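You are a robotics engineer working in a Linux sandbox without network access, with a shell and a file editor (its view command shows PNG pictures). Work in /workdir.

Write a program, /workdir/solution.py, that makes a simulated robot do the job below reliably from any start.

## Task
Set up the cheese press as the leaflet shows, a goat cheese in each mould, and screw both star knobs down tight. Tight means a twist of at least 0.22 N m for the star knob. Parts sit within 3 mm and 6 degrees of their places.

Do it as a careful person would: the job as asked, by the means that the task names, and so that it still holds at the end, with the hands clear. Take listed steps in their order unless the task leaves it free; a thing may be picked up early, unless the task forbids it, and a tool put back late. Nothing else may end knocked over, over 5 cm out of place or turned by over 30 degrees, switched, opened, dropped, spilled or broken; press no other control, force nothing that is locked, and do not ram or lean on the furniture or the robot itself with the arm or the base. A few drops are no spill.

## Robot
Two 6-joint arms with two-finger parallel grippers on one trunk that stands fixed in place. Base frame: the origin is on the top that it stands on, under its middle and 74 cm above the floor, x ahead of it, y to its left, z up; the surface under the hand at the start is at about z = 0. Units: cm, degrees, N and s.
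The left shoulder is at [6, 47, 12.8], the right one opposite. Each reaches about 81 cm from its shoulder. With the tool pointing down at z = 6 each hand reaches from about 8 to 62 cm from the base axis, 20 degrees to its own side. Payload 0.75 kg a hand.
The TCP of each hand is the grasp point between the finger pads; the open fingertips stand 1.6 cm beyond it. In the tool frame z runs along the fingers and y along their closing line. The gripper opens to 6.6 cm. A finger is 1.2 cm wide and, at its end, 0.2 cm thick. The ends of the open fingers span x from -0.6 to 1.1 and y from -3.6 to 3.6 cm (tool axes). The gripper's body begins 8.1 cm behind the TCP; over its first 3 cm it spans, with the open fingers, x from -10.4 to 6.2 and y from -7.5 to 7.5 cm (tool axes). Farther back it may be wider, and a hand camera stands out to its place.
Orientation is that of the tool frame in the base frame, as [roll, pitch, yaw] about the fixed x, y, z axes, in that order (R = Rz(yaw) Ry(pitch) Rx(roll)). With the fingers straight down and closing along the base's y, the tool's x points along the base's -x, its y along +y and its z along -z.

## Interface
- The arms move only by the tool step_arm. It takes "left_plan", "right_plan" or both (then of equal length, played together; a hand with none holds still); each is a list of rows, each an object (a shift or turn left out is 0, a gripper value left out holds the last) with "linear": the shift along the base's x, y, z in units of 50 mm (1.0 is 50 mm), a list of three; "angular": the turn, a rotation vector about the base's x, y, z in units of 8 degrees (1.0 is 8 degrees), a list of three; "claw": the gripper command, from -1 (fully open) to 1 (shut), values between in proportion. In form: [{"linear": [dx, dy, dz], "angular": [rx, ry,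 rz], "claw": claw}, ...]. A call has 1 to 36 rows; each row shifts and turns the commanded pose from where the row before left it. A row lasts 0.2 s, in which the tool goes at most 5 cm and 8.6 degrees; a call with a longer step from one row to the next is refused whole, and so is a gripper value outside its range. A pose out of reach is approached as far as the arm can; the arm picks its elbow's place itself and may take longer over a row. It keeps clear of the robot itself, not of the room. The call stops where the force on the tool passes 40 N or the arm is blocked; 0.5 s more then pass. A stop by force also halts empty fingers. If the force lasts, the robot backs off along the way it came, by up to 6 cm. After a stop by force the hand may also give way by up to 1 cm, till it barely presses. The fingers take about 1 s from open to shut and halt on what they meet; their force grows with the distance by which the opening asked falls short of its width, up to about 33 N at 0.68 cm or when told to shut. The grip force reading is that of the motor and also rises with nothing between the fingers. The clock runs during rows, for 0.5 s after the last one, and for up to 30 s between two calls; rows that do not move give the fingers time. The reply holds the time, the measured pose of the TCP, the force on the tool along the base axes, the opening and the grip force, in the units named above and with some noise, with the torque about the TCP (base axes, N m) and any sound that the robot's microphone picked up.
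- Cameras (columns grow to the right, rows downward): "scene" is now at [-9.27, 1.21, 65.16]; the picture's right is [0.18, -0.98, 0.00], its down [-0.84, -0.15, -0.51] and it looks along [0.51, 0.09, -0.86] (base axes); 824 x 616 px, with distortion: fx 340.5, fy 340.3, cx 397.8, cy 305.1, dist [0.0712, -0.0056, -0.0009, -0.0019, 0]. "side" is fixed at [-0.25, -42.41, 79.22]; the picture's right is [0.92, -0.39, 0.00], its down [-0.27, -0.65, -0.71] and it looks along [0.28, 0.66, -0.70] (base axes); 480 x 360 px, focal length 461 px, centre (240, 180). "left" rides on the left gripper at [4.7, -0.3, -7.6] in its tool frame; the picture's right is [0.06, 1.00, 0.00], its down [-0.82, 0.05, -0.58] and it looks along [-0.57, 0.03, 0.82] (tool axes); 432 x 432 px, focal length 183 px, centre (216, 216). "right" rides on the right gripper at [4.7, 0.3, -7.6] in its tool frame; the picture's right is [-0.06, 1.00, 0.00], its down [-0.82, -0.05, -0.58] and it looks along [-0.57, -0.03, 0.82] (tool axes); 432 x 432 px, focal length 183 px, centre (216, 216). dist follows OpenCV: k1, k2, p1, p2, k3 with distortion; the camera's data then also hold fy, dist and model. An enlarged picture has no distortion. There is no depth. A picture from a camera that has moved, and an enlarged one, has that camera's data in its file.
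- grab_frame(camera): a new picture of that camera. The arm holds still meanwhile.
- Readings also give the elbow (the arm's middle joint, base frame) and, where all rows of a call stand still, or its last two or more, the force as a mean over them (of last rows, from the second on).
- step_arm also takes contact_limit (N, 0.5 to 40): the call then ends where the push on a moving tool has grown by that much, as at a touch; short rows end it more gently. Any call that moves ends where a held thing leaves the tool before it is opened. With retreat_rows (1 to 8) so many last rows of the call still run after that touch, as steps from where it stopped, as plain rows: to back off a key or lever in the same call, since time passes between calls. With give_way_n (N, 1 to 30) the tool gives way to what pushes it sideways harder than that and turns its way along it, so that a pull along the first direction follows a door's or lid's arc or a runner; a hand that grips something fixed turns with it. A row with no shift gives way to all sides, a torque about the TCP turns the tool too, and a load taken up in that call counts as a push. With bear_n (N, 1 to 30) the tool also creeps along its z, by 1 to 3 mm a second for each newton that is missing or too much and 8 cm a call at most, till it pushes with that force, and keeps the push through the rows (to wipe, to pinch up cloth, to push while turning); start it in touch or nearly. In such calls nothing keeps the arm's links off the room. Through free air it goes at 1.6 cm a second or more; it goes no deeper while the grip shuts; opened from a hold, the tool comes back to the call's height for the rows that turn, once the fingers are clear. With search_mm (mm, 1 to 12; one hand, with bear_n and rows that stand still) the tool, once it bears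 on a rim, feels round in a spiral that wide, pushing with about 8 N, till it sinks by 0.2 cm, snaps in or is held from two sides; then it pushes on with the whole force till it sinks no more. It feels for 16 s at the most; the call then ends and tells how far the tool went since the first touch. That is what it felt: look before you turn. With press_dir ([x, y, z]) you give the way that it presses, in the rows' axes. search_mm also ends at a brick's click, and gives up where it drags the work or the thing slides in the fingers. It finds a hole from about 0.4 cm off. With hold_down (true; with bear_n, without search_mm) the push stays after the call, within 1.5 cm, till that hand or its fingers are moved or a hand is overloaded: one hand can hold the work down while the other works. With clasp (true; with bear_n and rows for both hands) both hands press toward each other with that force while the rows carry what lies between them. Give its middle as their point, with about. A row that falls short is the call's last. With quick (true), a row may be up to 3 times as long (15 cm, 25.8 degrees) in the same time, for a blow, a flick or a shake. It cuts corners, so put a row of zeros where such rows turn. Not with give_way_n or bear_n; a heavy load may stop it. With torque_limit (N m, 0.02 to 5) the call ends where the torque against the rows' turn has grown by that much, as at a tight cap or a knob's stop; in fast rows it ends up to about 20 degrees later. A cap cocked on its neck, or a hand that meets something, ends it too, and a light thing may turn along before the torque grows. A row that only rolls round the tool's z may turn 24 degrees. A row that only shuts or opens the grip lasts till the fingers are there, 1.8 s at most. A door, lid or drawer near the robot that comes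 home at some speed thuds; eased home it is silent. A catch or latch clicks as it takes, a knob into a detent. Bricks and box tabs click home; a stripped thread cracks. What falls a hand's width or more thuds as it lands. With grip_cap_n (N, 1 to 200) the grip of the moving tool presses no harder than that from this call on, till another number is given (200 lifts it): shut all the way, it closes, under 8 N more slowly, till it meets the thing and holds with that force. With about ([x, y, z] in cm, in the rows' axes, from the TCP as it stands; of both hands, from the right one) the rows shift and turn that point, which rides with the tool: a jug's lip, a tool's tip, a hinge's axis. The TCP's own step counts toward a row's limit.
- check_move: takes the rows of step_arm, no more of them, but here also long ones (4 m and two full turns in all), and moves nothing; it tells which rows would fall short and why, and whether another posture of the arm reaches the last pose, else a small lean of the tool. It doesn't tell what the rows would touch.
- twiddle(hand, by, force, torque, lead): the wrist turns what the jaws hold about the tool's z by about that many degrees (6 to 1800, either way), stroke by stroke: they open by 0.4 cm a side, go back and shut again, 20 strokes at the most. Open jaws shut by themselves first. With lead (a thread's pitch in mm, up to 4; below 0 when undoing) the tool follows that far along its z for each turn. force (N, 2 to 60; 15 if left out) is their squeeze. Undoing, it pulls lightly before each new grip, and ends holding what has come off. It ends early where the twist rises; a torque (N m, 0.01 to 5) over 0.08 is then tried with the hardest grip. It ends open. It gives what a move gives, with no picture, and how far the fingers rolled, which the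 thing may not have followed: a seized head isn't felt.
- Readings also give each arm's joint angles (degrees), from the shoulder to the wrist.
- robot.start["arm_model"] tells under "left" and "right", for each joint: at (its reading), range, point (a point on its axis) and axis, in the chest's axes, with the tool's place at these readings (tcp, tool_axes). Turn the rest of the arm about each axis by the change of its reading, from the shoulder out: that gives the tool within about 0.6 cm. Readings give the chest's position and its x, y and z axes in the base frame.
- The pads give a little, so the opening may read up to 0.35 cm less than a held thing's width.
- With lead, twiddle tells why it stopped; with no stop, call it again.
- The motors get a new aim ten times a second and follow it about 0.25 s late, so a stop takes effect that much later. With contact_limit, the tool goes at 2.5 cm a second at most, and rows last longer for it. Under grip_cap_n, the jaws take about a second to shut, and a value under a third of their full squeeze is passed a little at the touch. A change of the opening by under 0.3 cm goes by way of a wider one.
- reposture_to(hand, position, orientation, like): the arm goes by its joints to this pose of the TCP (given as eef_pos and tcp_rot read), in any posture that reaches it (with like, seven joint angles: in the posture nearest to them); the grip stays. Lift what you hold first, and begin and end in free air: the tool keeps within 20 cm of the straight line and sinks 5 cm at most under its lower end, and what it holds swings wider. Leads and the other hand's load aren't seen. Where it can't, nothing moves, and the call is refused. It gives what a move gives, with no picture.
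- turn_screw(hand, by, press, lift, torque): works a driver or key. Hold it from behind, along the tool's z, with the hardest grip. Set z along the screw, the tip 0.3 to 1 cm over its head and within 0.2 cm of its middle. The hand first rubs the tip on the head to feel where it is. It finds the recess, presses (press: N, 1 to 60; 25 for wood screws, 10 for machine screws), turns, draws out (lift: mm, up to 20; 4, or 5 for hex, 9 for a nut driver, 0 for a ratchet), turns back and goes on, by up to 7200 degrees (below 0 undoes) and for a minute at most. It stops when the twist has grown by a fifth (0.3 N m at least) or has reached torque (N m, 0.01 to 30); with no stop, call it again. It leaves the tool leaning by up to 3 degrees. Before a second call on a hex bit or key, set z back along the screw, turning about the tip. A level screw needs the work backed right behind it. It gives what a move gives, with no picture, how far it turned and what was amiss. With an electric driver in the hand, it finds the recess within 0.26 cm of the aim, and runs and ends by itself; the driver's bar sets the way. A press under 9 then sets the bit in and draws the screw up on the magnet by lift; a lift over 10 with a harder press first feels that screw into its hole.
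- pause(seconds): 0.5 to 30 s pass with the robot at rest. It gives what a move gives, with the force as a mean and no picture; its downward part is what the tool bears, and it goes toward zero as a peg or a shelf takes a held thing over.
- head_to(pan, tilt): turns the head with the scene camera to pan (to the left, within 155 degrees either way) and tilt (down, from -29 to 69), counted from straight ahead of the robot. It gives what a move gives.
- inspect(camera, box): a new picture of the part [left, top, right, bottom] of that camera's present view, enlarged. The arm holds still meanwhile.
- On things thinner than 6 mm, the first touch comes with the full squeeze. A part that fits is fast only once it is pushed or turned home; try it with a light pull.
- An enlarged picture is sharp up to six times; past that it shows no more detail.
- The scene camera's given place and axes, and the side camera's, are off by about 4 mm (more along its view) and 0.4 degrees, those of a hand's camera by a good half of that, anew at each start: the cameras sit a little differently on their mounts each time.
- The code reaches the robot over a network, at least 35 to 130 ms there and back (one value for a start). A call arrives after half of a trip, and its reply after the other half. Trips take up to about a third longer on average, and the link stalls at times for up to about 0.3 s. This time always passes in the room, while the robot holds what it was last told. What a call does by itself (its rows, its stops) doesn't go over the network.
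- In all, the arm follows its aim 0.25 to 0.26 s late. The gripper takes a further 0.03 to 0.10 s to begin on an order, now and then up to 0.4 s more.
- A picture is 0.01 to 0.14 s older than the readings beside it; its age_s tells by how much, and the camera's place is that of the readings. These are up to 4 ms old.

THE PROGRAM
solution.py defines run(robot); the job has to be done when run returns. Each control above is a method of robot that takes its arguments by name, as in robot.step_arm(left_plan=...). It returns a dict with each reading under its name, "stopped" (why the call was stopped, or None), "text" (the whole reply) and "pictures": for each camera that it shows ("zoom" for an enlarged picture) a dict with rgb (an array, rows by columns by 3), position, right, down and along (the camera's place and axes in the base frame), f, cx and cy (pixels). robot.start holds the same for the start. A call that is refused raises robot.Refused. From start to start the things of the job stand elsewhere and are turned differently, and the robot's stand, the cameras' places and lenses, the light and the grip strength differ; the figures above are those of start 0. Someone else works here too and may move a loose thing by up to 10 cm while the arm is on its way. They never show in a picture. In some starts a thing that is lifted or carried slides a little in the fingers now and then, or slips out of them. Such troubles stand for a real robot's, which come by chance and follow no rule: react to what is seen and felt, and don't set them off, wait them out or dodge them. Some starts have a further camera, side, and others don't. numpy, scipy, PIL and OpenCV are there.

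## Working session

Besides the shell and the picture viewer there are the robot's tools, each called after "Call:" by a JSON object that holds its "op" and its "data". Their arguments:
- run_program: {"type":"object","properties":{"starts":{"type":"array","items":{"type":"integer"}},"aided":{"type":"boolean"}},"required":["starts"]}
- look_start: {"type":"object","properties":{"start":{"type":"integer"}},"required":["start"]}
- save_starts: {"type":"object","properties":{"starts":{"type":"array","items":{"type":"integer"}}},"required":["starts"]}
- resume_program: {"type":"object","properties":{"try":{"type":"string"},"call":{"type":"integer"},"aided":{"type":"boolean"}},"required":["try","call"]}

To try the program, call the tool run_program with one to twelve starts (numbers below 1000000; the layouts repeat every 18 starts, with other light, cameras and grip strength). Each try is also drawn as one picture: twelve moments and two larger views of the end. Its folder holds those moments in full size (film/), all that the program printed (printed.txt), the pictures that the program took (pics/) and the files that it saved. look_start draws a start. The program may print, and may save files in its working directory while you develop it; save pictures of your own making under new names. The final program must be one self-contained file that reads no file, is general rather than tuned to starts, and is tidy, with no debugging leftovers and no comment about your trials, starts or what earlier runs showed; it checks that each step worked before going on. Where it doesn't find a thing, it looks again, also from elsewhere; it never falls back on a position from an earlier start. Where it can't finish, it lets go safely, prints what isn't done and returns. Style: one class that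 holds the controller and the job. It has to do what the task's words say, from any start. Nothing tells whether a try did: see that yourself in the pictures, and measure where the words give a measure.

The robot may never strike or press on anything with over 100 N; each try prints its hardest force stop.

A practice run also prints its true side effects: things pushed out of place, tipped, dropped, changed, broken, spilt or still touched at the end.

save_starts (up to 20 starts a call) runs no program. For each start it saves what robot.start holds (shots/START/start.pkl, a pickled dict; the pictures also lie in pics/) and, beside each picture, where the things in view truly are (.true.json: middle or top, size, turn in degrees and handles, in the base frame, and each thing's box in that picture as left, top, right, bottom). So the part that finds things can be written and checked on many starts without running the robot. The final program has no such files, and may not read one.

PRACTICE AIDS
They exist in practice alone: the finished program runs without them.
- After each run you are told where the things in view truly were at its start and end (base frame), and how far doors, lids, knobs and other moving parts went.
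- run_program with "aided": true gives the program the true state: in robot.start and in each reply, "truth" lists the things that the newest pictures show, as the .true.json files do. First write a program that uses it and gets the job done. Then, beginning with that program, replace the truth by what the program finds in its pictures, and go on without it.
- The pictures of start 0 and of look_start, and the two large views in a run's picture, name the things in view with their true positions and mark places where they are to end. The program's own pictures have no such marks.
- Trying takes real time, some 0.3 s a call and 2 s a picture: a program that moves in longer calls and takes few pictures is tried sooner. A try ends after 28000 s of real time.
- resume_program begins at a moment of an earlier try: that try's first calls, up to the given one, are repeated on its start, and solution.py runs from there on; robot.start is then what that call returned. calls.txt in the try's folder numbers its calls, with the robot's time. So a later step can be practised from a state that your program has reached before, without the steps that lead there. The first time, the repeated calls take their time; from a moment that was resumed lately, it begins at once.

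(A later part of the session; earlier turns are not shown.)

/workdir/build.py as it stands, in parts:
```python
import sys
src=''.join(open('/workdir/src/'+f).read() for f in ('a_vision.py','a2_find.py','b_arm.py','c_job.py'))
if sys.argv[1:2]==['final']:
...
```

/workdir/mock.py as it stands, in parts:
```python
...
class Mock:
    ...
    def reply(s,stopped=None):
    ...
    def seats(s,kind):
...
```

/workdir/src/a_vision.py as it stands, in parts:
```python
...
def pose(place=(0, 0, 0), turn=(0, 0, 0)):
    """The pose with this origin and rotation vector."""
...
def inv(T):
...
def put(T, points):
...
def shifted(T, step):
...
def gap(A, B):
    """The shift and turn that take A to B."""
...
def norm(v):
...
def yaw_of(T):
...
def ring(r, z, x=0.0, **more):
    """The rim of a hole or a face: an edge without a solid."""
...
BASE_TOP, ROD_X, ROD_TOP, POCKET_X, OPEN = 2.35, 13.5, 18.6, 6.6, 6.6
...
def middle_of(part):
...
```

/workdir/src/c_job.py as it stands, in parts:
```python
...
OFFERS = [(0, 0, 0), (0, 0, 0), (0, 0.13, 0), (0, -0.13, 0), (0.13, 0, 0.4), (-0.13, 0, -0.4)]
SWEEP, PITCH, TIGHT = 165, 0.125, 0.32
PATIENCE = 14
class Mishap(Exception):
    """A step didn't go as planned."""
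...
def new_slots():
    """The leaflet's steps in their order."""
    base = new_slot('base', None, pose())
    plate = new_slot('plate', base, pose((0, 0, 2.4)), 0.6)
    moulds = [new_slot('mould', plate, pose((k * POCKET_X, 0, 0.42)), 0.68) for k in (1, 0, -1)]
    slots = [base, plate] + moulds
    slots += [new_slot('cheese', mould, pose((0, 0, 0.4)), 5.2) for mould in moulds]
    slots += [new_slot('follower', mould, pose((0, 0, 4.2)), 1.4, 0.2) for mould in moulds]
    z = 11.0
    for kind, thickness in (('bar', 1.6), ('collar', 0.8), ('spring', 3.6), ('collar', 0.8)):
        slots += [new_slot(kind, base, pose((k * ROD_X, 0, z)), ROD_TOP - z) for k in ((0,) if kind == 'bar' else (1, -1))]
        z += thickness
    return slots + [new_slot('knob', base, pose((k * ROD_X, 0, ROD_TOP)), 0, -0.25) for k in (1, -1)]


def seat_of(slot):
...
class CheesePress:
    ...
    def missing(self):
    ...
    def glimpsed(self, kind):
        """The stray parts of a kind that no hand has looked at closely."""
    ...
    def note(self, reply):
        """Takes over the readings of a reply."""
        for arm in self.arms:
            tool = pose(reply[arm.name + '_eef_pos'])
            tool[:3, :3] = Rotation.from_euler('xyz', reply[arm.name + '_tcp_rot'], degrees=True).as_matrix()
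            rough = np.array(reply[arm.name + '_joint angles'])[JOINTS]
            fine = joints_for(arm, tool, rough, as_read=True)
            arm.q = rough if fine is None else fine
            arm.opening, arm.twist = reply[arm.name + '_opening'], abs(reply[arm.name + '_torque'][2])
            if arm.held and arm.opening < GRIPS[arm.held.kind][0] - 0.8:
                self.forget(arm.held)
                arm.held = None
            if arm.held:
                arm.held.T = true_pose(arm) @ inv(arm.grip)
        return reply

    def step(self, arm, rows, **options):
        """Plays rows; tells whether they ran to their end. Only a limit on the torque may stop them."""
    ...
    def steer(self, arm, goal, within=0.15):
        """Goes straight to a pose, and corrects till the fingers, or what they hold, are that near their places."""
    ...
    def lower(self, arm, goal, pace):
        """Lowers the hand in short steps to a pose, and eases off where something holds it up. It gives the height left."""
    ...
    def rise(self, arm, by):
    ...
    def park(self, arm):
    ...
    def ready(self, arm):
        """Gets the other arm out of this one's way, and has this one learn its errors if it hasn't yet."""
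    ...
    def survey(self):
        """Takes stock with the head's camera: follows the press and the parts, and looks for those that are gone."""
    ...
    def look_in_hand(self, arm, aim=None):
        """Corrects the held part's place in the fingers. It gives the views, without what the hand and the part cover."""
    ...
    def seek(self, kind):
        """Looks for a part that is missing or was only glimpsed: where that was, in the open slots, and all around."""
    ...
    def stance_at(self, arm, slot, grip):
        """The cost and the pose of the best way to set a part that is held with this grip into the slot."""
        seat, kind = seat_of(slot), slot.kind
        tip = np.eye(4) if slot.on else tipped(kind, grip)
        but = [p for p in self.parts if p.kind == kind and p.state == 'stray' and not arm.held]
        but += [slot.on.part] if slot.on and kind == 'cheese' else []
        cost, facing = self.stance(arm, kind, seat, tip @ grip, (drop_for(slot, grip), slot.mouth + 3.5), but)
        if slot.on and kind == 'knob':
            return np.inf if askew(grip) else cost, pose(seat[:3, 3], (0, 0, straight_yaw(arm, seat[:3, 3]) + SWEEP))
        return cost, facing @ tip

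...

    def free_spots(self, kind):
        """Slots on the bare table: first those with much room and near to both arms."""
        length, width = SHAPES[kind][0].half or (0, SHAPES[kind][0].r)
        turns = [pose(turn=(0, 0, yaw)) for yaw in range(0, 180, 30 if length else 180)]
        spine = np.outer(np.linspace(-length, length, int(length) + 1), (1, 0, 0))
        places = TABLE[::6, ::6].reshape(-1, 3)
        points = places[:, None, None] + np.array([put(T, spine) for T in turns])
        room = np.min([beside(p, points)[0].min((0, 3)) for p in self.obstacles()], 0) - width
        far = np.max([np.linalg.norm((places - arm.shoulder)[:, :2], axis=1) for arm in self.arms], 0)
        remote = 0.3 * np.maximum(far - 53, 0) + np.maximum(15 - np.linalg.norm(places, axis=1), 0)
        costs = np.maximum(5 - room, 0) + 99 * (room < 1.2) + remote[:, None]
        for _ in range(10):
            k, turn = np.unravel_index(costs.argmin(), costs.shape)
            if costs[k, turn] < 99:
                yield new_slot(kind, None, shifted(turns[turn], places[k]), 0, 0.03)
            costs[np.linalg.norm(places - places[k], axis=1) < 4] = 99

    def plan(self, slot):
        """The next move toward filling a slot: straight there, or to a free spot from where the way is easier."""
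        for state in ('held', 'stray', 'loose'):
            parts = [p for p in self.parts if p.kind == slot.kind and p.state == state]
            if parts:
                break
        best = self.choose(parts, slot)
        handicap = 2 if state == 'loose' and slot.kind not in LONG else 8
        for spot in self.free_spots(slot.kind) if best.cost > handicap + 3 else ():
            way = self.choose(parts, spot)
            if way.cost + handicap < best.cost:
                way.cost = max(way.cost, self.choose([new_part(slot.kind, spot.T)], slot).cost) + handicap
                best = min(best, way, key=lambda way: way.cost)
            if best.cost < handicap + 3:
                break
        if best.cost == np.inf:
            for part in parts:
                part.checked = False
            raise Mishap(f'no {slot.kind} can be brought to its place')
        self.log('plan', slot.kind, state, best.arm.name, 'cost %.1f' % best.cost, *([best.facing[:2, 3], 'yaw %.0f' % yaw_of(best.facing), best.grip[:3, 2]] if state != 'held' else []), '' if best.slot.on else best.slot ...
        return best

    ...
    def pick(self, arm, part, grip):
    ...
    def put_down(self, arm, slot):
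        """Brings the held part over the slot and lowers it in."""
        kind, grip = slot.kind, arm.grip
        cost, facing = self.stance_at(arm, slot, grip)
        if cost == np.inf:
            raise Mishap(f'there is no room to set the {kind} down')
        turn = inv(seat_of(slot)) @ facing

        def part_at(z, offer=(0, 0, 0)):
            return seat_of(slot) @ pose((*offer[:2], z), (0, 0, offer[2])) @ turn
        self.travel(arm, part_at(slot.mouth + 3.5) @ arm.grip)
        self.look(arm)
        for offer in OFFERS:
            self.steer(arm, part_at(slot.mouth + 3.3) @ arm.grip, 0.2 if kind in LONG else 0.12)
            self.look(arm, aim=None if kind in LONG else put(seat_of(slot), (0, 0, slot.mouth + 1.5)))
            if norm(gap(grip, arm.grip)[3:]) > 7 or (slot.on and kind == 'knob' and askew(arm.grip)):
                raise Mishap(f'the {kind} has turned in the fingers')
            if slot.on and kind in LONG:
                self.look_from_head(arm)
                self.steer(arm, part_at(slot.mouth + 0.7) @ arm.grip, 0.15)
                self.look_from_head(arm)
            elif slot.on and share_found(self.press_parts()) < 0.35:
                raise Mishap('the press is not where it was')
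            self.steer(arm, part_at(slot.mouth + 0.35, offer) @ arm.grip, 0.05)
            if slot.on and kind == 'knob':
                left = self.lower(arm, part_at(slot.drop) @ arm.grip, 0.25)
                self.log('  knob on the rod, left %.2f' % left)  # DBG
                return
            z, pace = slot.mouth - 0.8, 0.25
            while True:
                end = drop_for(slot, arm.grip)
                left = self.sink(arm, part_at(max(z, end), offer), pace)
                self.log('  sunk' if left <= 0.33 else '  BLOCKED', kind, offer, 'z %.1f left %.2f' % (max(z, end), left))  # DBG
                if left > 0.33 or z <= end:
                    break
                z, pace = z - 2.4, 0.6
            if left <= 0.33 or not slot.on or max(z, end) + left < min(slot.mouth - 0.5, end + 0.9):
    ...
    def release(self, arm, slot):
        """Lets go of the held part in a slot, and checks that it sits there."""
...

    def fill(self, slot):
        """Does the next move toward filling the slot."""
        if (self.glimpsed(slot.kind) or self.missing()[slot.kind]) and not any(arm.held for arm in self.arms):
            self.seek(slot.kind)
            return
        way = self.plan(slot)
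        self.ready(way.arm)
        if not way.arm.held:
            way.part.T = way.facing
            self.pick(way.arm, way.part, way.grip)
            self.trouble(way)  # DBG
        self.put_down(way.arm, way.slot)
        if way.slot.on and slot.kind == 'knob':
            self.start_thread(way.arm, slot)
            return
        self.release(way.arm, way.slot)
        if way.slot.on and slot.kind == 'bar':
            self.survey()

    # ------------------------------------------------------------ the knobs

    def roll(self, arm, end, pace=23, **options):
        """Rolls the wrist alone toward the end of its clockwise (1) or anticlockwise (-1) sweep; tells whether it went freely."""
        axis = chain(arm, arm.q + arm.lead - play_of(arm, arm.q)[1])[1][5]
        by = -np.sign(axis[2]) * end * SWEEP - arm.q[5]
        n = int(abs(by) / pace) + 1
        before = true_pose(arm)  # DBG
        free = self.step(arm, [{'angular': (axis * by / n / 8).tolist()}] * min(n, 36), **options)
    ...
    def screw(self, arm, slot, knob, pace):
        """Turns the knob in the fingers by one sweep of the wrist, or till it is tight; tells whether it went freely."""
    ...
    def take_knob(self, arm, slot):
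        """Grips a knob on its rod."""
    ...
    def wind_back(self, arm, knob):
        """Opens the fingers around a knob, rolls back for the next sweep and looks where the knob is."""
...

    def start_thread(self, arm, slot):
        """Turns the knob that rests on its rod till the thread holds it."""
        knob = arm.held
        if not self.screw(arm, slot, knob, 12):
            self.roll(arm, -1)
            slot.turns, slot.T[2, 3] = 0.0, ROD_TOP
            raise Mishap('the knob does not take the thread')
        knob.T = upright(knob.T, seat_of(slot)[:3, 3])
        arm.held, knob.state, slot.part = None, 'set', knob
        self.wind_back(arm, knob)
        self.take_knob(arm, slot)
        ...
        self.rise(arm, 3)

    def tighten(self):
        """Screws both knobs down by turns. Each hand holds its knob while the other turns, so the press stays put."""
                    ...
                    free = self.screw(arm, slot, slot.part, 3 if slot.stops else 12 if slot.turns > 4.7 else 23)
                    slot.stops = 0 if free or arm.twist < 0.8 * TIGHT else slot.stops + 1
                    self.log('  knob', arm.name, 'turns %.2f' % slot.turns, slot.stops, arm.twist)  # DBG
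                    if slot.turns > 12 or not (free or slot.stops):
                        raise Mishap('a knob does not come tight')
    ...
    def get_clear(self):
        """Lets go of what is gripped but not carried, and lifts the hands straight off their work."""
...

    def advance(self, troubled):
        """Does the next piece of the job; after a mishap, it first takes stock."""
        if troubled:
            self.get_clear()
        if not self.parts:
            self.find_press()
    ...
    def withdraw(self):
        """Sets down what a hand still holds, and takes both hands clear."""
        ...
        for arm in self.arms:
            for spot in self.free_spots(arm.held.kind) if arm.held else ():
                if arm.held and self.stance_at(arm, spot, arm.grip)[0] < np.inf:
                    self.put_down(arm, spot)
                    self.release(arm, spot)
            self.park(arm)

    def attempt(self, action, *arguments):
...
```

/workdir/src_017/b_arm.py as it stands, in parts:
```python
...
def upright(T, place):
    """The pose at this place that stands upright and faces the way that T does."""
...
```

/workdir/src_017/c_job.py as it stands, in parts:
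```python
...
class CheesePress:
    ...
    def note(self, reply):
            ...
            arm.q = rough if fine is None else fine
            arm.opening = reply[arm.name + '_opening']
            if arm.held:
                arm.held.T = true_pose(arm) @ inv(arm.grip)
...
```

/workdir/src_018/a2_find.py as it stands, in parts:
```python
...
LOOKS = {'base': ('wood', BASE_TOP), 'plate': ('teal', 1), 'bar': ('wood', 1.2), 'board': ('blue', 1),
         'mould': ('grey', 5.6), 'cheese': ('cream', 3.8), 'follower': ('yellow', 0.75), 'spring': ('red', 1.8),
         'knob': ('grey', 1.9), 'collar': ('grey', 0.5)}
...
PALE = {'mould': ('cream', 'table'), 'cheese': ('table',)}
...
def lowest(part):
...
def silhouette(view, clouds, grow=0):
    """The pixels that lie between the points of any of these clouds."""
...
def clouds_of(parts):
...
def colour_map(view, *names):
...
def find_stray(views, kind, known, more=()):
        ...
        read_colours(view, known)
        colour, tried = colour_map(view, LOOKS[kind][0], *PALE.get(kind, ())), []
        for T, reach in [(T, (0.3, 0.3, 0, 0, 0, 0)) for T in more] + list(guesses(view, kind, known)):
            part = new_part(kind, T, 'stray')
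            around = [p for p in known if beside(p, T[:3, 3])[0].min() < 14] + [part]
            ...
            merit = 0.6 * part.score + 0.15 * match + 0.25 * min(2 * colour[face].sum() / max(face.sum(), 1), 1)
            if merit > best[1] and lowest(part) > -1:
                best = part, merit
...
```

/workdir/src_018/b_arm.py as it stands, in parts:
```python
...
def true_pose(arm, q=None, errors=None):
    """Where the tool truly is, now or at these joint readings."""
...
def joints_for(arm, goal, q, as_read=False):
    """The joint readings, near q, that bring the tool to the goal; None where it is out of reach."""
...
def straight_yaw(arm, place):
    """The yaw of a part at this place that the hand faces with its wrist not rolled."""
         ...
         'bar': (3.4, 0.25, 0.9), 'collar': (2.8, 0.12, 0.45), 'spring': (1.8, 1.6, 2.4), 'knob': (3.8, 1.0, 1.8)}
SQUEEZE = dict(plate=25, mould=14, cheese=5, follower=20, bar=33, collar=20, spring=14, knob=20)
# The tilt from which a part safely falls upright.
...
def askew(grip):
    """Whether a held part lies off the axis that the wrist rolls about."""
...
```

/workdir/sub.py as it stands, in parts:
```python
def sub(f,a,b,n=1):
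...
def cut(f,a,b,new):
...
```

View /workdir/pics/a.png

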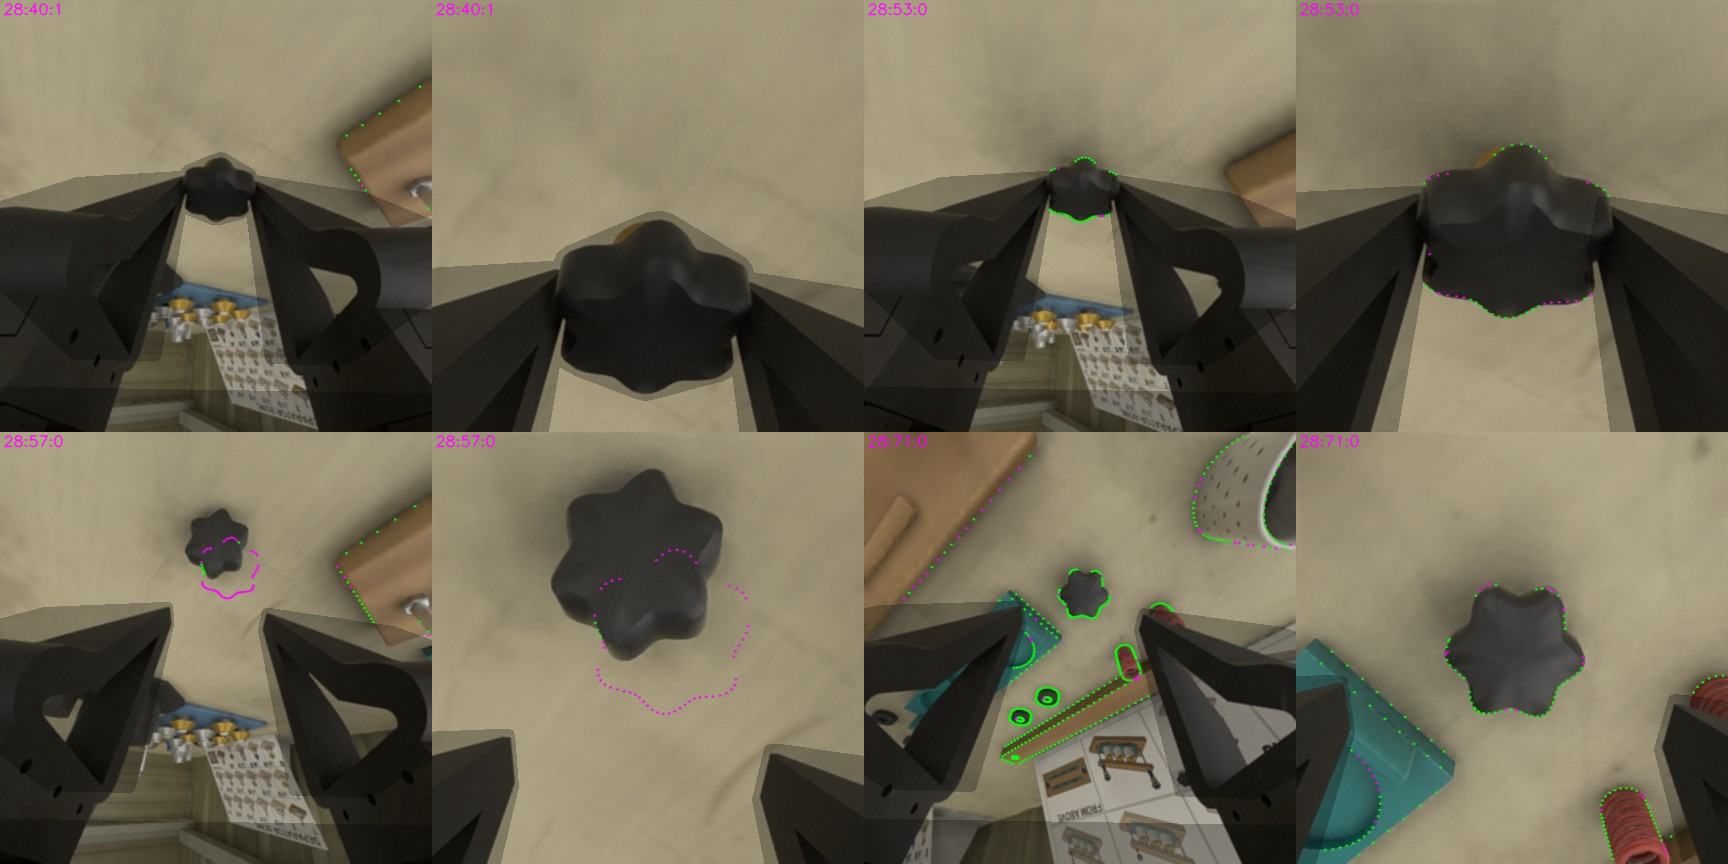

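```bash
cd /workdir && cp -r src src_020 && cat sub.py && cat > ed1.py <<'E'
from sub import *
f='c_job.py'
sub(f,"""SWEEP, PITCH, TIGHT = 165, 0.125, 0.32""","""# Where a knob touches its rod, as a distance and a direction from the rod's middle: first on the rim, then ring by ring.
PROBES = [(0.45, 90), (0, 0), *((0.18, a) for a in (180, 120, 240, 0, 60, 300)), (0, 0), *((0.34, a) for a in range(0, 360, 33))]
SWEEP, PITCH, TIGHT = 165, 0.125, 0.32""")
sub(f,"ROD_TOP)), 0, -0.25) for","ROD_TOP))) for")
sub(f,"""            arm.opening, arm.twist = reply[arm.name + '_opening'], abs(reply[arm.name + '_torque'][2])
""","""            arm.opening = reply[arm.name + '_opening']
""")
# planning
sub(f,"""        for arm in self.arms:
            if arm.held is parts[0]:
                return Record(cost=self.stance_at(arm, slot, arm.grip)[0], arm=arm, slot=slot)
""","")
sub(f,'''    def free_spots(self, kind):
        """Slots on the bare table: first those with much room and near to both arms."""''','''    def free_spots(self, kind, arms, near):
        """Slots on the bare table: first those with much room, in easy reach of these arms and near a place."""''')
sub(f,"""axis=1) for arm in self.arms], 0)
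        remote = 0.3 * np.maximum(far - 53, 0) + np.maximum(15 - np.linalg.norm(places, axis=1), 0)
""","""axis=1) for arm in arms], 0)
        remote = 0.3 * np.maximum(far - 53, 0) + np.maximum(15 - np.linalg.norm(places, axis=1), 0)
        remote += 0.04 * np.linalg.norm((places - near)[:, :2], axis=1)
""")
sub(f,"for state in ('held', 'stray', 'loose'):","for state in ('stray', 'loose'):")
sub(f,"for spot in self.free_spots(slot.kind) if best","for spot in self.free_spots(slot.kind, self.arms, parts[0].T[:3, 3]) if best")
sub(f,"""*([best.facing[:2, 3], 'yaw %.0f' % yaw_of(best.facing), best.grip[:3, 2]] if state != 'held' else [])""","""best.facing[:2, 3], 'yaw %.0f' % yaw_of(best.facing), best.grip[:3, 2]""")
sub(f,"straight_yaw(arm, seat[:3, 3]) + SWEEP))","straight_yaw(arm, seat[:3, 3]) + 0.8 * SWEEP))")
# put_down
sub(f,'''"""Brings the held part over the slot and lowers it in."""''','''"""Brings the held part over the slot and lowers it in; a knob stays over its rod."""''')
sub(f,"""            if norm(gap(grip, arm.grip)[3:]) > 7 or (slot.on and kind == 'knob' and askew(arm.grip)):""","""            if slot.on and (norm(gap(grip, arm.grip)[3:]) > 7 or (kind == 'knob' and askew(arm.grip))):""")
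sub(f,"""            self.steer(arm, part_at(slot.mouth + 0.35, offer) @ arm.grip, 0.05)
            if slot.on and kind == 'knob':
                left = self.lower(arm, part_at(slot.drop) @ arm.grip, 0.25)
                self.log('  knob on the rod, left %.2f' % left)  # DBG
                return
""","""            elif slot.on and kind == 'knob':
                return
            self.steer(arm, part_at(slot.mouth + 0.35, offer) @ arm.grip, 0.05)
""")
cut(f,"    def fill(self, slot):","    # ------------------------------------------------------------ the knobs",'''    def lay_aside(self, arm):
        """Sets the held part on a free spot of the table."""
        spots = self.free_spots(arm.held.kind, [arm], arm.held.T[:3, 3])
        ways = [(*self.stance_at(arm, spot, arm.grip), spot) for spot in spots]
        if not ways:
            raise Mishap(f'there is no room to set the {arm.held.kind} down')
        _, (_, facing, spot) = min(enumerate(ways), key=lambda pair: pair[1][0] + 0.3 * pair[0])
        self.log('lay aside', spot.kind, spot.T[:2, 3], ['%.1f' % way[0] for way in ways])  # DBG
        try:
            self.put_down(arm, spot)
        except Mishap:
            self.failures.append(facing @ arm.grip)
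            raise
        self.release(arm, spot)

    def fill(self, slot):
        """Does the next move toward filling the slot."""
        if self.glimpsed(slot.kind) or self.missing()[slot.kind]:
            self.seek(slot.kind)
            return
        way = self.plan(slot)
        self.ready(way.arm)
        way.part.T = way.facing
        self.pick(way.arm, way.part, way.grip)
        self.trouble(way)  # DBG
        self.put_down(way.arm, way.slot)
        if way.slot.on and slot.kind == 'knob':
            self.start_thread(way.arm, slot)
            return
        self.release(way.arm, way.slot)
        if way.slot.on and slot.kind == 'bar':
            self.survey()

''')
cut(f,"    def start_thread(self, arm, slot):","    def tighten(self):",'''    def find_thread(self, arm, slot):
        """Touches the rod with the held knob at place after place, till it sinks in and stays down as it is turned."""
        knob, heights, rim = arm.held, [], ROD_TOP + 0.2
        facing = upright(knob.T, (*seat_of(slot)[:2, 3], 0))
        for far, angle in PROBES:
            goal = shifted(facing, put(pose(turn=(0, 0, yaw_of(facing) + angle)), (far, 0, rim))) @ arm.grip
            self.steer(arm, shifted(goal, (0, 0, 0.4)), 0.05)
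            self.lower(arm, shifted(goal, (0, 0, -0.7)), 0.2)
            heights.append(knob.T[2, 3])
            self.log('  probe', arm.name, far, angle, put(inv(facing), knob.T[:3, 3]) - (0, 0, ROD_TOP), 'rim %.2f' % (rim - ROD_TOP))  # DBG
            if len(heights) > 1 and heights[-1] < rim - 0.17:
                free = self.roll(arm, 1, 12, torque_limit=TIGHT)
                self.look_in_hand(arm, middle_of(knob))
                self.log('  turned', free, 'depth %.2f' % (rim - knob.T[2, 3]))  # DBG
                if free and knob.T[2, 3] < rim - 0.2:
                    return
                self.roll(arm, -1)
            rim = np.median(heights[-3:])
            self.rise(arm, rim + 0.4 - knob.T[2, 3])
        raise Mishap('the knob does not take the thread')

    def start_thread(self, arm, slot):
        """Screws the held knob on till the thread holds it."""
        knob = arm.held
        self.find_thread(arm, slot)
        knob.T = upright(knob.T, seat_of(slot)[:3, 3] - (0, 0, PITCH))
        arm.held, knob.state, slot.part, slot.turns = None, 'set', knob, 1.8 * SWEEP / 360
        self.wind_back(arm, knob)
        self.take_knob(arm, slot)
        self.screw(arm, slot, knob, 23)
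        self.wind_back(arm, knob)
        self.rise(arm, 3)

''')
sub(f,"""                    slot.stops = 0 if free or arm.twist < 0.8 * TIGHT else slot.stops + 1
                    self.log('  knob', arm.name, 'turns %.2f' % slot.turns, slot.stops, arm.twist)  # DBG
""","""                    slot.stops = 0 if free or slot.turns < 4 else slot.stops + 1
                    self.log('  knob', arm.name, 'turns %.2f' % slot.turns, slot.stops)  # DBG
""")
sub(f,'''    def advance(self, troubled):
        """Does the next piece of the job; after a mishap, it first takes stock."""
        if troubled:
            self.get_clear()
''','''    def advance(self, troubled):
        """Does the next piece of the job; after a mishap, it first empties the hands and takes stock."""
        if troubled:
            self.withdraw()
''')
sub(f,"""            for spot in self.free_spots(arm.held.kind) if arm.held else ():
                if arm.held and self.stance_at(arm, spot, arm.grip)[0] < np.inf:
                    self.put_down(arm, spot)
                    self.release(arm, spot)
            self.park(arm)
""","""            if arm.held:
                self.lay_aside(arm)
        for arm in self.arms:
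            self.park(arm)
""")
sub('b_arm.py',"spring=14, knob=20)","spring=14, knob=33)")
sub('a2_find.py',"""        colour, tried = colour_map(view, LOOKS[kind][0], *PALE.get(kind, ())), []
""","""        colour, tried = colour_map(view, LOOKS[kind][0], *PALE.get(kind, ())), []
        twins = silhouette(view, clouds_of(p for p in known if p.kind == kind and p.state != 'set'), 2)
""")
sub('a2_find.py',"if merit > best[1] and lowest(part) > -1:","if merit > best[1] and lowest(part) > -1 and twins[face].sum() < 0.7 * face.sum():")
E
python3 ed1.py && python3 build.py && cat mock.py
```

```text
def sub(f,a,b,n=1):
    f='/workdir/src/'+f
    s=open(f).read(); assert s.count(a)>=1,(f,a); assert n is None or s.count(a)==n,(s.count(a),a); open(f,'w').write(s.replace(a,b))
def cut(f,a,b,new):
    f='/workdir/src/'+f
    s=open(f).read(); i=s.index(a); j=s.index(b,i) if b else len(s); open(f,'w').write(s[:i]+new+s[j:])
"""offline mock robot: python3 mock.py LAYOUT [trouble...]"""
import sys,os,pickle,glob,time
import numpy as np, cv2
L=int(sys.argv[1]); TROUBLE=sys.argv[2:]
d=f'/workdir/mock/{L}'; os.system(f'rm -rf {d}'); os.makedirs(d); os.chdir(d)
exec(compile(open('/workdir/solution.py').read(),'solution.py','exec'))
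rng=np.random.default_rng(L)
COL={'base':'wood','bar':'wood','plate':'teal','mould':'grey','cheese':'cream','follower':'yellow','spring':'red','knob':'grey','collar':'grey','board':'blue'}
def colour(name): return np.exp(np.log(np.array([165,150,135.]))+np.linalg.solve(HUE_AXES,HUES[name]))
def cast(s,o,D,bore):
    n=len(D); o=o-(s.x,0,0); D=np.where(np.abs(D)<1e-7,1e-7,D)
    a,b=(s.z0-o[2])/D[:,2],(s.z1-o[2])/D[:,2]; t0,t1=np.minimum(a,b),np.maximum(a,b); N=np.tile([0,0,1.],(n,1))*np.sign(-D[:,2:])
    if s.half:
        for k in(0,1):
            a,b=(-s.half[k]-o[k])/D[:,k],(s.half[k]-o[k])/D[:,k]; lo=np.minimum(a,b); m=lo>t0
            N[m]=np.eye(3)[k]*np.sign(-D[m,k:k+1]); t0=np.maximum(t0,lo); t1=np.minimum(t1,np.maximum(a,b))
        return np.where((t0<t1)&(t0>0),t0,np.inf),N
    if not s.lines:
        t=np.full(n,np.inf)
        for j,u in enumerate(np.linspace(0,1,14)):
            tt=t0+u*(t1-t0); P=o+tt[:,None]*D; m=(np.hypot(P[:,0],P[:,1])<s.r+.19*np.cos(6*np.arctan2(P[:,1],P[:,0])))&np.isinf(t)
            t[m]=tt[m]
            if j: N[m]=P[m]*(1,1,0)/s.r
        return t,N
    A=(D[:,:2]**2).sum(1); B=D[:,:2]@o[:2]
    def roots(r):
        q=B*B-A*(o[:2]@o[:2]-r*r); w=np.sqrt(np.maximum(q,0)); return np.where(q>0,(-B-w)/A,np.inf),np.where(q>0,(-B+w)/A,-np.inf)
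    a,b=roots(s.r); m=(a>t0)&np.isfinite(a); N[m]=(o+a[m,None]*D[m])*(1,1,0)/s.r; t0=np.maximum(t0,a); t1=np.minimum(t1,b)
    if bore:
        a,b=roots(bore); m=(a<t0)&(t0<b); t0=np.where(m,b,t0); N[m]=-(o+b[m,None]*D[m])*(1,1,0)/bore
    return np.where((t0<t1)&(t0>0),t0,np.inf),N
class Mock:
    class Refused(Exception): pass
    def __init__(s):
        st=pickle.load(open(f'/workdir/shots/{L}/start.pkl','rb')); s.st=st; s.clock=0.
        c=pickle.load(open(sorted(glob.glob(f'/workdir/runs/015_start{L}/ck/*.pkl'))[0],'rb'))
        s.parts=[new_part(p.kind,p.T) for p in c[3]['parts']]; s.base=s.parts[0]
        _print({k:n-sum(p.kind==k for p in s.parts) for k,n in WANTED.items()})
        for p in s.parts: p.turns=None
        s.arms={}
        for n in('left','right'):
            a=new_arm(n,st['arm_model'][n],st['chest position']); a.q=np.array(st[n+'_joint angles'])[JOINTS]; a.opening=6.6
            a.errors[:14]=rng.normal(size=14)*ARM_SPREAD[:14]*.6; a.cmd=chain(a,a.q-play_of(a,a.q)[1])[0]; a.twist=0
            a.mount0=inv(chain(a,a.q)[0])@new_view(st['pictures'][n]).T; a.mount=shifted(a.mount0,rng.normal(size=3)*.15); a.qc=a.q-play_of(a,a.q)[1]
            s.arms[n]=a
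        s.eye0=new_view(st['pictures']['scene']).T; s.eye=moved(s.eye0,rng.normal(size=6)*.3)
        s.start={**st,**s.reply()}; s.picks=0
    def reply(s,stopped=None):
        r=dict(clock=s.clock,stopped=stopped,text='')
        for n,a in s.arms.items():
            T=chain(a,a.q)[0]; r[n+'_eef_pos']=T[:3,3].round(2).tolist(); r[n+'_tcp_rot']=Rotation.from_matrix(T[:3,:3]).as_euler('xyz',degrees=True).round(1).tolist()
            r[n+'_joint angles']=np.insert(a.q,2,0).round(1).tolist(); r[n+'_opening']=a.opening; r[n+'_torque']=[0,0,a.twist]; r[n+'_contact_force']=[0,0,0]; r[n+'_finger_force']=0
        return r
    def pause(s,seconds): s.clock+=seconds; return s.reply()
    def head_to(s,pan,tilt): return s.reply()
    def drop(s,p):
        for z,T in s.seats(p.kind):
            if norm((p.T-T)[:2,3])<.6 and -.8<p.T[2,3]-z<(3.5 if p.kind=='cheese' else 1) and tilt_of(p.T)<10:
                _print('  mock: set',p.kind,(p.T-T)[:3,3].round(2),round(tilt_of(p.T),1)); p.T=upright(p.T,T[:3,3]); return
        _print('  mock: table',p.kind,p.T[:3,3].round(2),round(lowest(p),2),round(tilt_of(p.T),1))
        if tilt_of(p.T)<45: p.T=upright(p.T,p.T[:3,3])
        p.T=shifted(p.T,(0,0,-lowest(p)))
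    def seats(s,kind):
        sl=new_slots(); sl[0].part=s.base; sl[0].T=s.base.T
        for x in sl[1:]:
            x.part=new_part(x.kind,seat_of(x))
            if x.kind==kind: yield x.part.T[2,3],x.part.T
    def step_arm(s,left_plan=None,right_plan=None,torque_limit=None,grip_cap_n=None):
        a=s.arms['left' if left_plan else 'right']; rows=left_plan or right_plan; assert 1<=len(rows)<=36; s.clock+=.6; a.twist=0
        for r in rows:
            lin,ang=np.array(r.get('linear',[0,0,0]))*5,np.array(r.get('angular',[0,0,0]))*8; s.clock+=.2
            assert norm(lin)<=5 and (norm(ang)<=8.6 or (norm(ang)<=24 and abs(ang@a.cmd[:3,2])>.99*norm(ang))),r
            a.cmd=moved(a.cmd,np.r_[lin,ang]); qc=joints_for(a,a.cmd,a.qc,True)
            if qc is None: _print('  mock: out of reach'); continue
            a.qc=qc; half,sag=play_of(a,a.q); q5=a.q[5]; a.q=np.clip(a.q,qc+sag-half,qc+sag+half); T=true_pose(a)
            if a.held:
                p=a.held
                if p.kind=='knob' and p.turns is None and torque_limit: p.turns=0; p.T=upright(p.T,min(s.seats('knob'),key=lambda x:norm((x[1]-p.T)[:3,3]))[1][:3,3])
                if p.turns is None: p.T=T@inv(a.grip)
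                else:
                    by=min(a.q[5]-q5 if a.axes[5]@a.tool[:3,2]>0 else q5-a.q[5],(6.2-p.turns)*360); p.turns+=by/360; p.T=pose((*p.T[:2,3],18.6-p.turns*.125),(0,0,yaw_of(p.T)-by))
                    if p.turns>6.199 and torque_limit: a.twist=.35; a.qc=a.q; a.cmd=chain(a,a.q)[0]; return s.reply('the torque grew by the amount asked')
                if p.turns is None and p.T[2,3]-a.z0>4 and str(s.picks) in TROUBLE:
                    TROUBLE.remove(str(s.picks)); a.held=None; a.opening=0
                    if p.kind not in LONG: p.T=pose(p.T[:3,3]+(0,-4,0),(0,0,rng.uniform(0,360)))@pose(turn=(0,{'follower':113,'collar':0,'knob':180 if 'flip' in TROUBLE else 0}.get(p.kind,90),0))
                    s.drop(p); a.qc=a.q; a.cmd=chain(a,a.q)[0]; return s.reply('the held thing left the tool')
            if 'claw' in r:
                want=(1-r['claw'])/2*6.6; s.clock+=1
                if a.held and want>a.opening:
                    if a.held.turns is None: s.drop(a.held)
                    a.held=None
                if want<a.opening and not a.held:
                    near=[(norm(put(p.T,(0,0,GRIPS[p.kind][2]))-put(T,(PAD_X,0,.8))),p) for p in s.parts if p.kind in GRIPS and GRIPS[p.kind][0]>want]
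                    dist,p=min(near,key=lambda x:x[0]) if near else (9,None)
                    if dist<2:
                        off=put(inv(T),put(p.T,(0,0,GRIPS[p.kind][2])))
                        if p.turns is None: p.T=shifted(p.T,-off[1]*T[:3,1]); s.picks+=1; _print('  mock: pick',s.picks,p.kind,off.round(2))
                        a.held,a.grip,a.z0=p,inv(p.T)@T,p.T[2,3]; a.opening=GRIPS[p.kind][0]-.1
                if not a.held: a.opening=want
        return s.reply()
    def render(s,T,f,c,w,h,arm):
        v,u=np.indices((h,w)); rays=np.stack([(u+.5-c[0])/f,(v+.5-c[1])/f,np.ones((h,w))],-1)@T[:3,:3].T; eye=T[:3,3]
        depth=np.where(rays[...,2]<0,-eye[2]/rays[...,2],999.); im=np.zeros((h,w,3))+colour('table'); view=Record(T=T,f=f,centre=np.array(c)-.5,free=np.ones((h,w),np.uint8))
        sheet=pose((51,13,0),(0,-62,0)); im[silhouette(view,[put(sheet,[(x,y,0) for x in(0,10,20,30) for y in np.linspace(-21,21,9)])])]=(215,220,235)
        for p in s.parts:
            for k,sol in enumerate(SHAPES[p.kind]+[disc(2.5,0,.4)]*(p.kind=='mould')):
                if not sol.solid: continue
                if p.kind=='base' and k in(1,2): sol=disc(.385,2,16.2,sol.x)
                m=silhouette(view,[put(p.T,rims(sol))],2)
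                if not m.any(): continue
                o=put(inv(p.T),eye); D=rays[m]@p.T[:3,:3]; t,N=cast(sol,o,D,{'mould':2.37,'collar':.45,'spring':.58}.get(p.kind,0)*(k==0))
                col=colour('grey' if p.kind=='base' and k else COL[p.kind])*(.72+.3*np.clip(N@p.T[:3,:3].T@(-.3,.2,.93),-.2,1))[:,None]
                P=o+np.minimum(t,999)[:,None]*D
                for r in SHAPES[p.kind]:
                    if not r.solid and p.kind in LONG: col[(np.hypot(P[:,0]-r.x,P[:,1])<r.r)&(N[:,2]>.5)]*=.75
                k=t<depth[m]; idx=tuple(i[k] for i in np.nonzero(m)); depth[idx]=t[k]; im[idx]=col[k]
        if arm:
            tool=true_pose(arm)
            for side in(-1,1):
                rim=[(x,side*(arm.opening/2+y),z) for x,z,th in((1.25,.35,.5),(.85,1.55,.2),(-.2,1.55,.2),(-.9,-3.1,1.5),(2.5,-3.1,1.5)) for y in(0,th)]
                hull=cv2.convexHull((project(view,put(tool,rim))*16).astype(np.int32)); m=np.zeros((h,w),np.uint8); cv2.fillConvexPoly(m,hull,255,cv2.LINE_AA,4)
                al=m[...,None]/255*(depth>8.5)[...,None]; im=im*(1-al)+al*30
        return np.clip(cv2.GaussianBlur(im,(0,0),.6)+rng.normal(size=im.shape)*2,0,255).astype(np.uint8)
    def shot(s,camera,box):
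        a=s.arms.get(camera); s.clock+=.1
        T0,T,f,c,w,h=(chain(a,a.q)[0]@a.mount0,true_pose(a)@a.mount,183.,(216,216),432,432) if a else (s.eye0,s.eye,340.,(398,305),824,616)
        box=box or (0,0,w,h); assert 0<=box[0]<box[2]<=w and 0<=box[1]<box[3]<=h,box
        k=w/(box[2]-box[0]); f*=k; c=((c[0]-box[0])*k,(c[1]-box[1])*k)
        return dict(rgb=s.render(T,f,c,w,h,a),position=T0[:3,3],right=T0[:3,0],down=T0[:3,1],along=T0[:3,2],f=f,cx=c[0],cy=c[1])
    def inspect(s,camera,box): return dict(pictures=dict(zoom=s.shot(camera,box)))
    def grab_frame(s,camera): return dict(pictures={camera:s.shot(camera,None)})
m=Mock(); t=time.time(); run(m); _print('done',m.clock,time.time()-t)
```

```bash
cd /workdir && python3 - <<'E'
s=open('mock.py').read()
a=s.index("                if p.kind=='knob' and p.turns is None and torque_limit:"); b=s.index("                if p.turns is None: p.T=T@inv(a.grip)")
s=s[:a]+"""                if p.kind=='knob' and p.turns is None:
                    K=T@inv(a.grip); seat=min(s.seats('knob'),key=lambda x:norm((x[1]-K)[:3,3]))[1][:3,3]; off=norm((K[:3,3]-seat)[:2]-(.12,.1)); floor=18.4 if off<.12 or p.T[2,3]<18.6 else 18.7
                    if off<1 and K[2,3]<floor: a.q=joints_for(a,shifted(T,(0,0,floor-K[2,3])),a.q); T=true_pose(a)
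                    if off<1 and torque_limit and K[2,3]<18.5: p.turns=0; p.T=upright(p.T,seat)
"""+s[b:]
open('mock.py','w').write(s)
E
(OMP_NUM_THREADS=1 python3 mock.py 0 > m0.txt 2>&1 & OMP_NUM_THREADS=1 python3 mock.py 3 2 > m3.txt 2>&1; wait); tail -3 m0.txt m3.txt; grep -E 'probe|turned|MISHAP|knob |Trace|Error|END|Not done' mock/0/log.txt mock/3/log.txt | cut -c1-150
```

```text
mock/0/log.txt: 720  662 plan knob loose left cost 2.9 [44.45 25.51] yaw -22 [ 0.17  0.   -0.98] [33.  -0.5]
mock/0/log.txt: 731  675   gripped knob 3.6999999999999997 0
mock/0/log.txt: 744  684   sunk knob (0, 0, 0) z 0.0 left -0.02
mock/0/log.txt: 748  687   examine knob False free 0.99 dz 0.14 tilt 0.4 seated 0.99 [-0.03 -0.07]
mock/0/log.txt: 749  688 plan knob loose right cost 0.9 [32.95 -0.53] yaw 60 [ 0.  0. -1.] 
mock/0/log.txt: 762  708   gripped knob 3.6999999999999997 0
mock/0/log.txt: 777  722   probe right 0.45 90 [-0.    0.45  0.06] rim 0.20
mock/0/log.txt: 784  727   probe right 0 0 [-0.01  0.01  0.06] rim 0.06
mock/0/log.txt: 793  734   probe right 0.18 180 [-0.19 -0.   -0.24] rim 0.06
mock/0/log.txt: 796  740   turned True depth 0.19
mock/0/log.txt: 805  751   probe right 0.18 120 [-0.09  0.16 -0.66] rim 0.06
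mock/0/log.txt: 808  757   turned True depth 0.25
mock/0/log.txt: 814  765   gripped knob 3.6999999999999997 0
mock/0/log.txt: 821  776 plan knob loose left cost 0.0 [31.97 13.69] yaw -33 [ 0.  0. -1.] 
mock/0/log.txt: 834  801   gripped knob 3.6999999999999997 0
mock/0/log.txt: 850  814   probe left 0.45 90 [-0.01  0.45 -0.1 ] rim 0.20
mock/0/log.txt: 857  820   probe left 0 0 [ 0.    0.   -0.09] rim -0.10
mock/0/log.txt: 864  826   probe left 0.18 180 [-0.19 -0.01 -0.1 ] rim -0.10
mock/0/log.txt: 871  831   probe left 0.18 120 [-0.1   0.16 -0.09] rim -0.10
mock/0/log.txt: 879  838   probe left 0.18 240 [-0.09 -0.16 -0.1 ] rim -0.09
mock/0/log.txt: 889  846   probe left 0.18 0 [ 0.18  0.   -0.39] rim -0.10
mock/0/log.txt: 892  851   turned True depth 0.23
mock/0/log.txt: 898  860   gripped knob 3.6999999999999997 0
mock/0/log.txt: 921  893   gripped knob 3.6999999999999997 0
mock/0/log.txt: 923  897   gripped knob 3.6999999999999997 0
mock/0/log.txt: 924  900   knob left turns 2.49 0
mock/0/log.txt: 925  904   knob right turns 2.49 0
mock/0/log.txt: 938  921   gripped knob 3.6999999999999997 0
mock/0/log.txt: 940  925   gripped knob 3.6999999999999997 0
mock/0/log.txt: 941  928   knob left turns 3.32 0
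mock/0/log.txt: 942  931   knob right turns 3.32 0
mock/0/log.txt: 955  949   gripped knob 3.6999999999999997 0
mock/0/log.txt: 957  952   gripped knob 3.6999999999999997 0
mock/0/log.txt: 958  956   knob left turns 4.16 0
mock/0/log.txt: 959  959   knob right turns 4.16 0
mock/0/log.txt: 972  977   gripped knob 3.6999999999999997 0
mock/0/log.txt: 974  980   gripped knob 3.6999999999999997 0
mock/0/log.txt: 975  983   knob left turns 4.99 0
mock/0/log.txt: 976  987   knob right turns 4.99 0
mock/0/log.txt: 989 1004   gripped knob 3.6999999999999997 0
mock/0/log.txt: 993 1009   gripped knob 3.6999999999999997 0
mock/0/log.txt: 994 1015   knob left turns 5.83 0
mock/0/log.txt: 995 1021   knob right turns 5.83 0
mock/0/log.txt:1008 1039   gripped knob 3.6999999999999997 0
mock/0/log.txt:1010 1042   gripped knob 3.6999999999999997 0
mock/0/log.txt:1011 1045   knob left turns 6.21 1
mock/0/log.txt:1012 1048   knob right turns 6.21 1
mock/0/log.txt:1025 1063   gripped knob 3.6999999999999997 0
mock/0/log.txt:1027 1066   gripped knob 3.6999999999999997 0
mock/0/log.txt:1028 1067   knob left turns 6.22 2
mock/0/log.txt:1029 1068   knob right turns 6.22 2
mock/0/log.txt:END 1037 1092.0000000000682
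mock/3/log.txt:  65   60 MISHAP the mould has slipped out of the fingers
mock/3/log.txt: 778  725 plan knob loose left cost 2.4 [33.94 18.89] yaw -70 [ 0.17  0.   -0.98] [30.  -0.5]
mock/3/log.txt: 789  737   gripped knob 3.6999999999999997 0
mock/3/log.txt: 802  746   sunk knob (0, 0, 0) z 0.0 left -0.01
mock/3/log.txt: 806  749   examine knob False free 0.99 dz 0.08 tilt 0.4 seated 0.99 [-0.02  0.01]
mock/3/log.txt: 807  750 plan knob loose right cost 0.4 [29.99 -0.48] yaw 60 [ 0.  0. -1.] 
mock/3/log.txt: 819  770   gripped knob 3.6999999999999997 0
mock/3/log.txt: 835  784   probe right 0.45 90 [-0.    0.46 -0.15] rim 0.20
mock/3/log.txt: 843  790   probe right 0 0 [-0.03  0.   -0.14] rim -0.15
mock/3/log.txt: 852  798   probe right 0.18 180 [-0.19  0.01 -0.45] rim -0.15
mock/3/log.txt: 855  803   turned True depth 0.21
mock/3/log.txt: 861  812   gripped knob 3.6999999999999997 0
mock/3/log.txt: 868  822 plan knob loose left cost 1.7 [46.23 23.72] yaw -146 [ 0.  0. -1.] 
mock/3/log.txt: 881  850   gripped knob 3.6999999999999997 0
mock/3/log.txt: 898  868   probe left 0.45 90 [ 0.01  0.44 -0.01] rim 0.20
mock/3/log.txt: 907  875   probe left 0 0 [-0.   -0.01 -0.31] rim -0.01
mock/3/log.txt: 910  881   turned True depth 0.23
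mock/3/log.txt: 916  889   gripped knob 3.6999999999999997 0
mock/3/log.txt: 940  924   gripped knob 3.6999999999999997 0
mock/3/log.txt: 942  927   gripped knob 3.6999999999999997 0
mock/3/log.txt: 943  931   knob left turns 2.49 0
mock/3/log.txt: 944  934   knob right turns 2.49 0
mock/3/log.txt: 957  952   gripped knob 3.6999999999999997 0
mock/3/log.txt: 959  955   gripped knob 3.6999999999999997 0
mock/3/log.txt: 960  958   knob left turns 3.33 0
mock/3/log.txt: 961  962   knob right turns 3.33 0
mock/3/log.txt: 974  979   gripped knob 3.6999999999999997 0
mock/3/log.txt: 976  983   gripped knob 3.6999999999999997 0
mock/3/log.txt: 977  986   knob left turns 4.16 0
mock/3/log.txt: 978  989   knob right turns 4.16 0
mock/3/log.txt: 991 1007   gripped knob 3.6999999999999997 0
mock/3/log.txt: 995 1012   gripped knob 3.6999999999999997 0
mock/3/log.txt: 996 1015   knob left turns 4.99 0
mock/3/log.txt: 997 1019   knob right turns 4.99 0
mock/3/log.txt:1010 1036   gripped knob 3.6999999999999997 0
mock/3/log.txt:1014 1041   gripped knob 3.6999999999999997 0
mock/3/log.txt:1015 1047   knob left turns 5.83 0
mock/3/log.txt:1016 1053   knob right turns 5.83 0
mock/3/log.txt:1029 1070   gripped knob 3.6999999999999997 0
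mock/3/log.txt:1031 1073   gripped knob 3.6999999999999997 0
mock/3/log.txt:1032 1076   knob left turns 6.21 1
mock/3/log.txt:1033 1079   knob right turns 6.21 1
mock/3/log.txt:1046 1095   gripped knob 3.6999999999999997 0
mock/3/log.txt:1048 1098   gripped knob 3.6999999999999997 0
mock/3/log.txt:1049 1099   knob left turns 6.22 2
mock/3/log.txt:1050 1100   knob right turns 6.22 2
mock/3/log.txt:END 1058 1124.1000000000708tail: option used in invalid context -- 3
```

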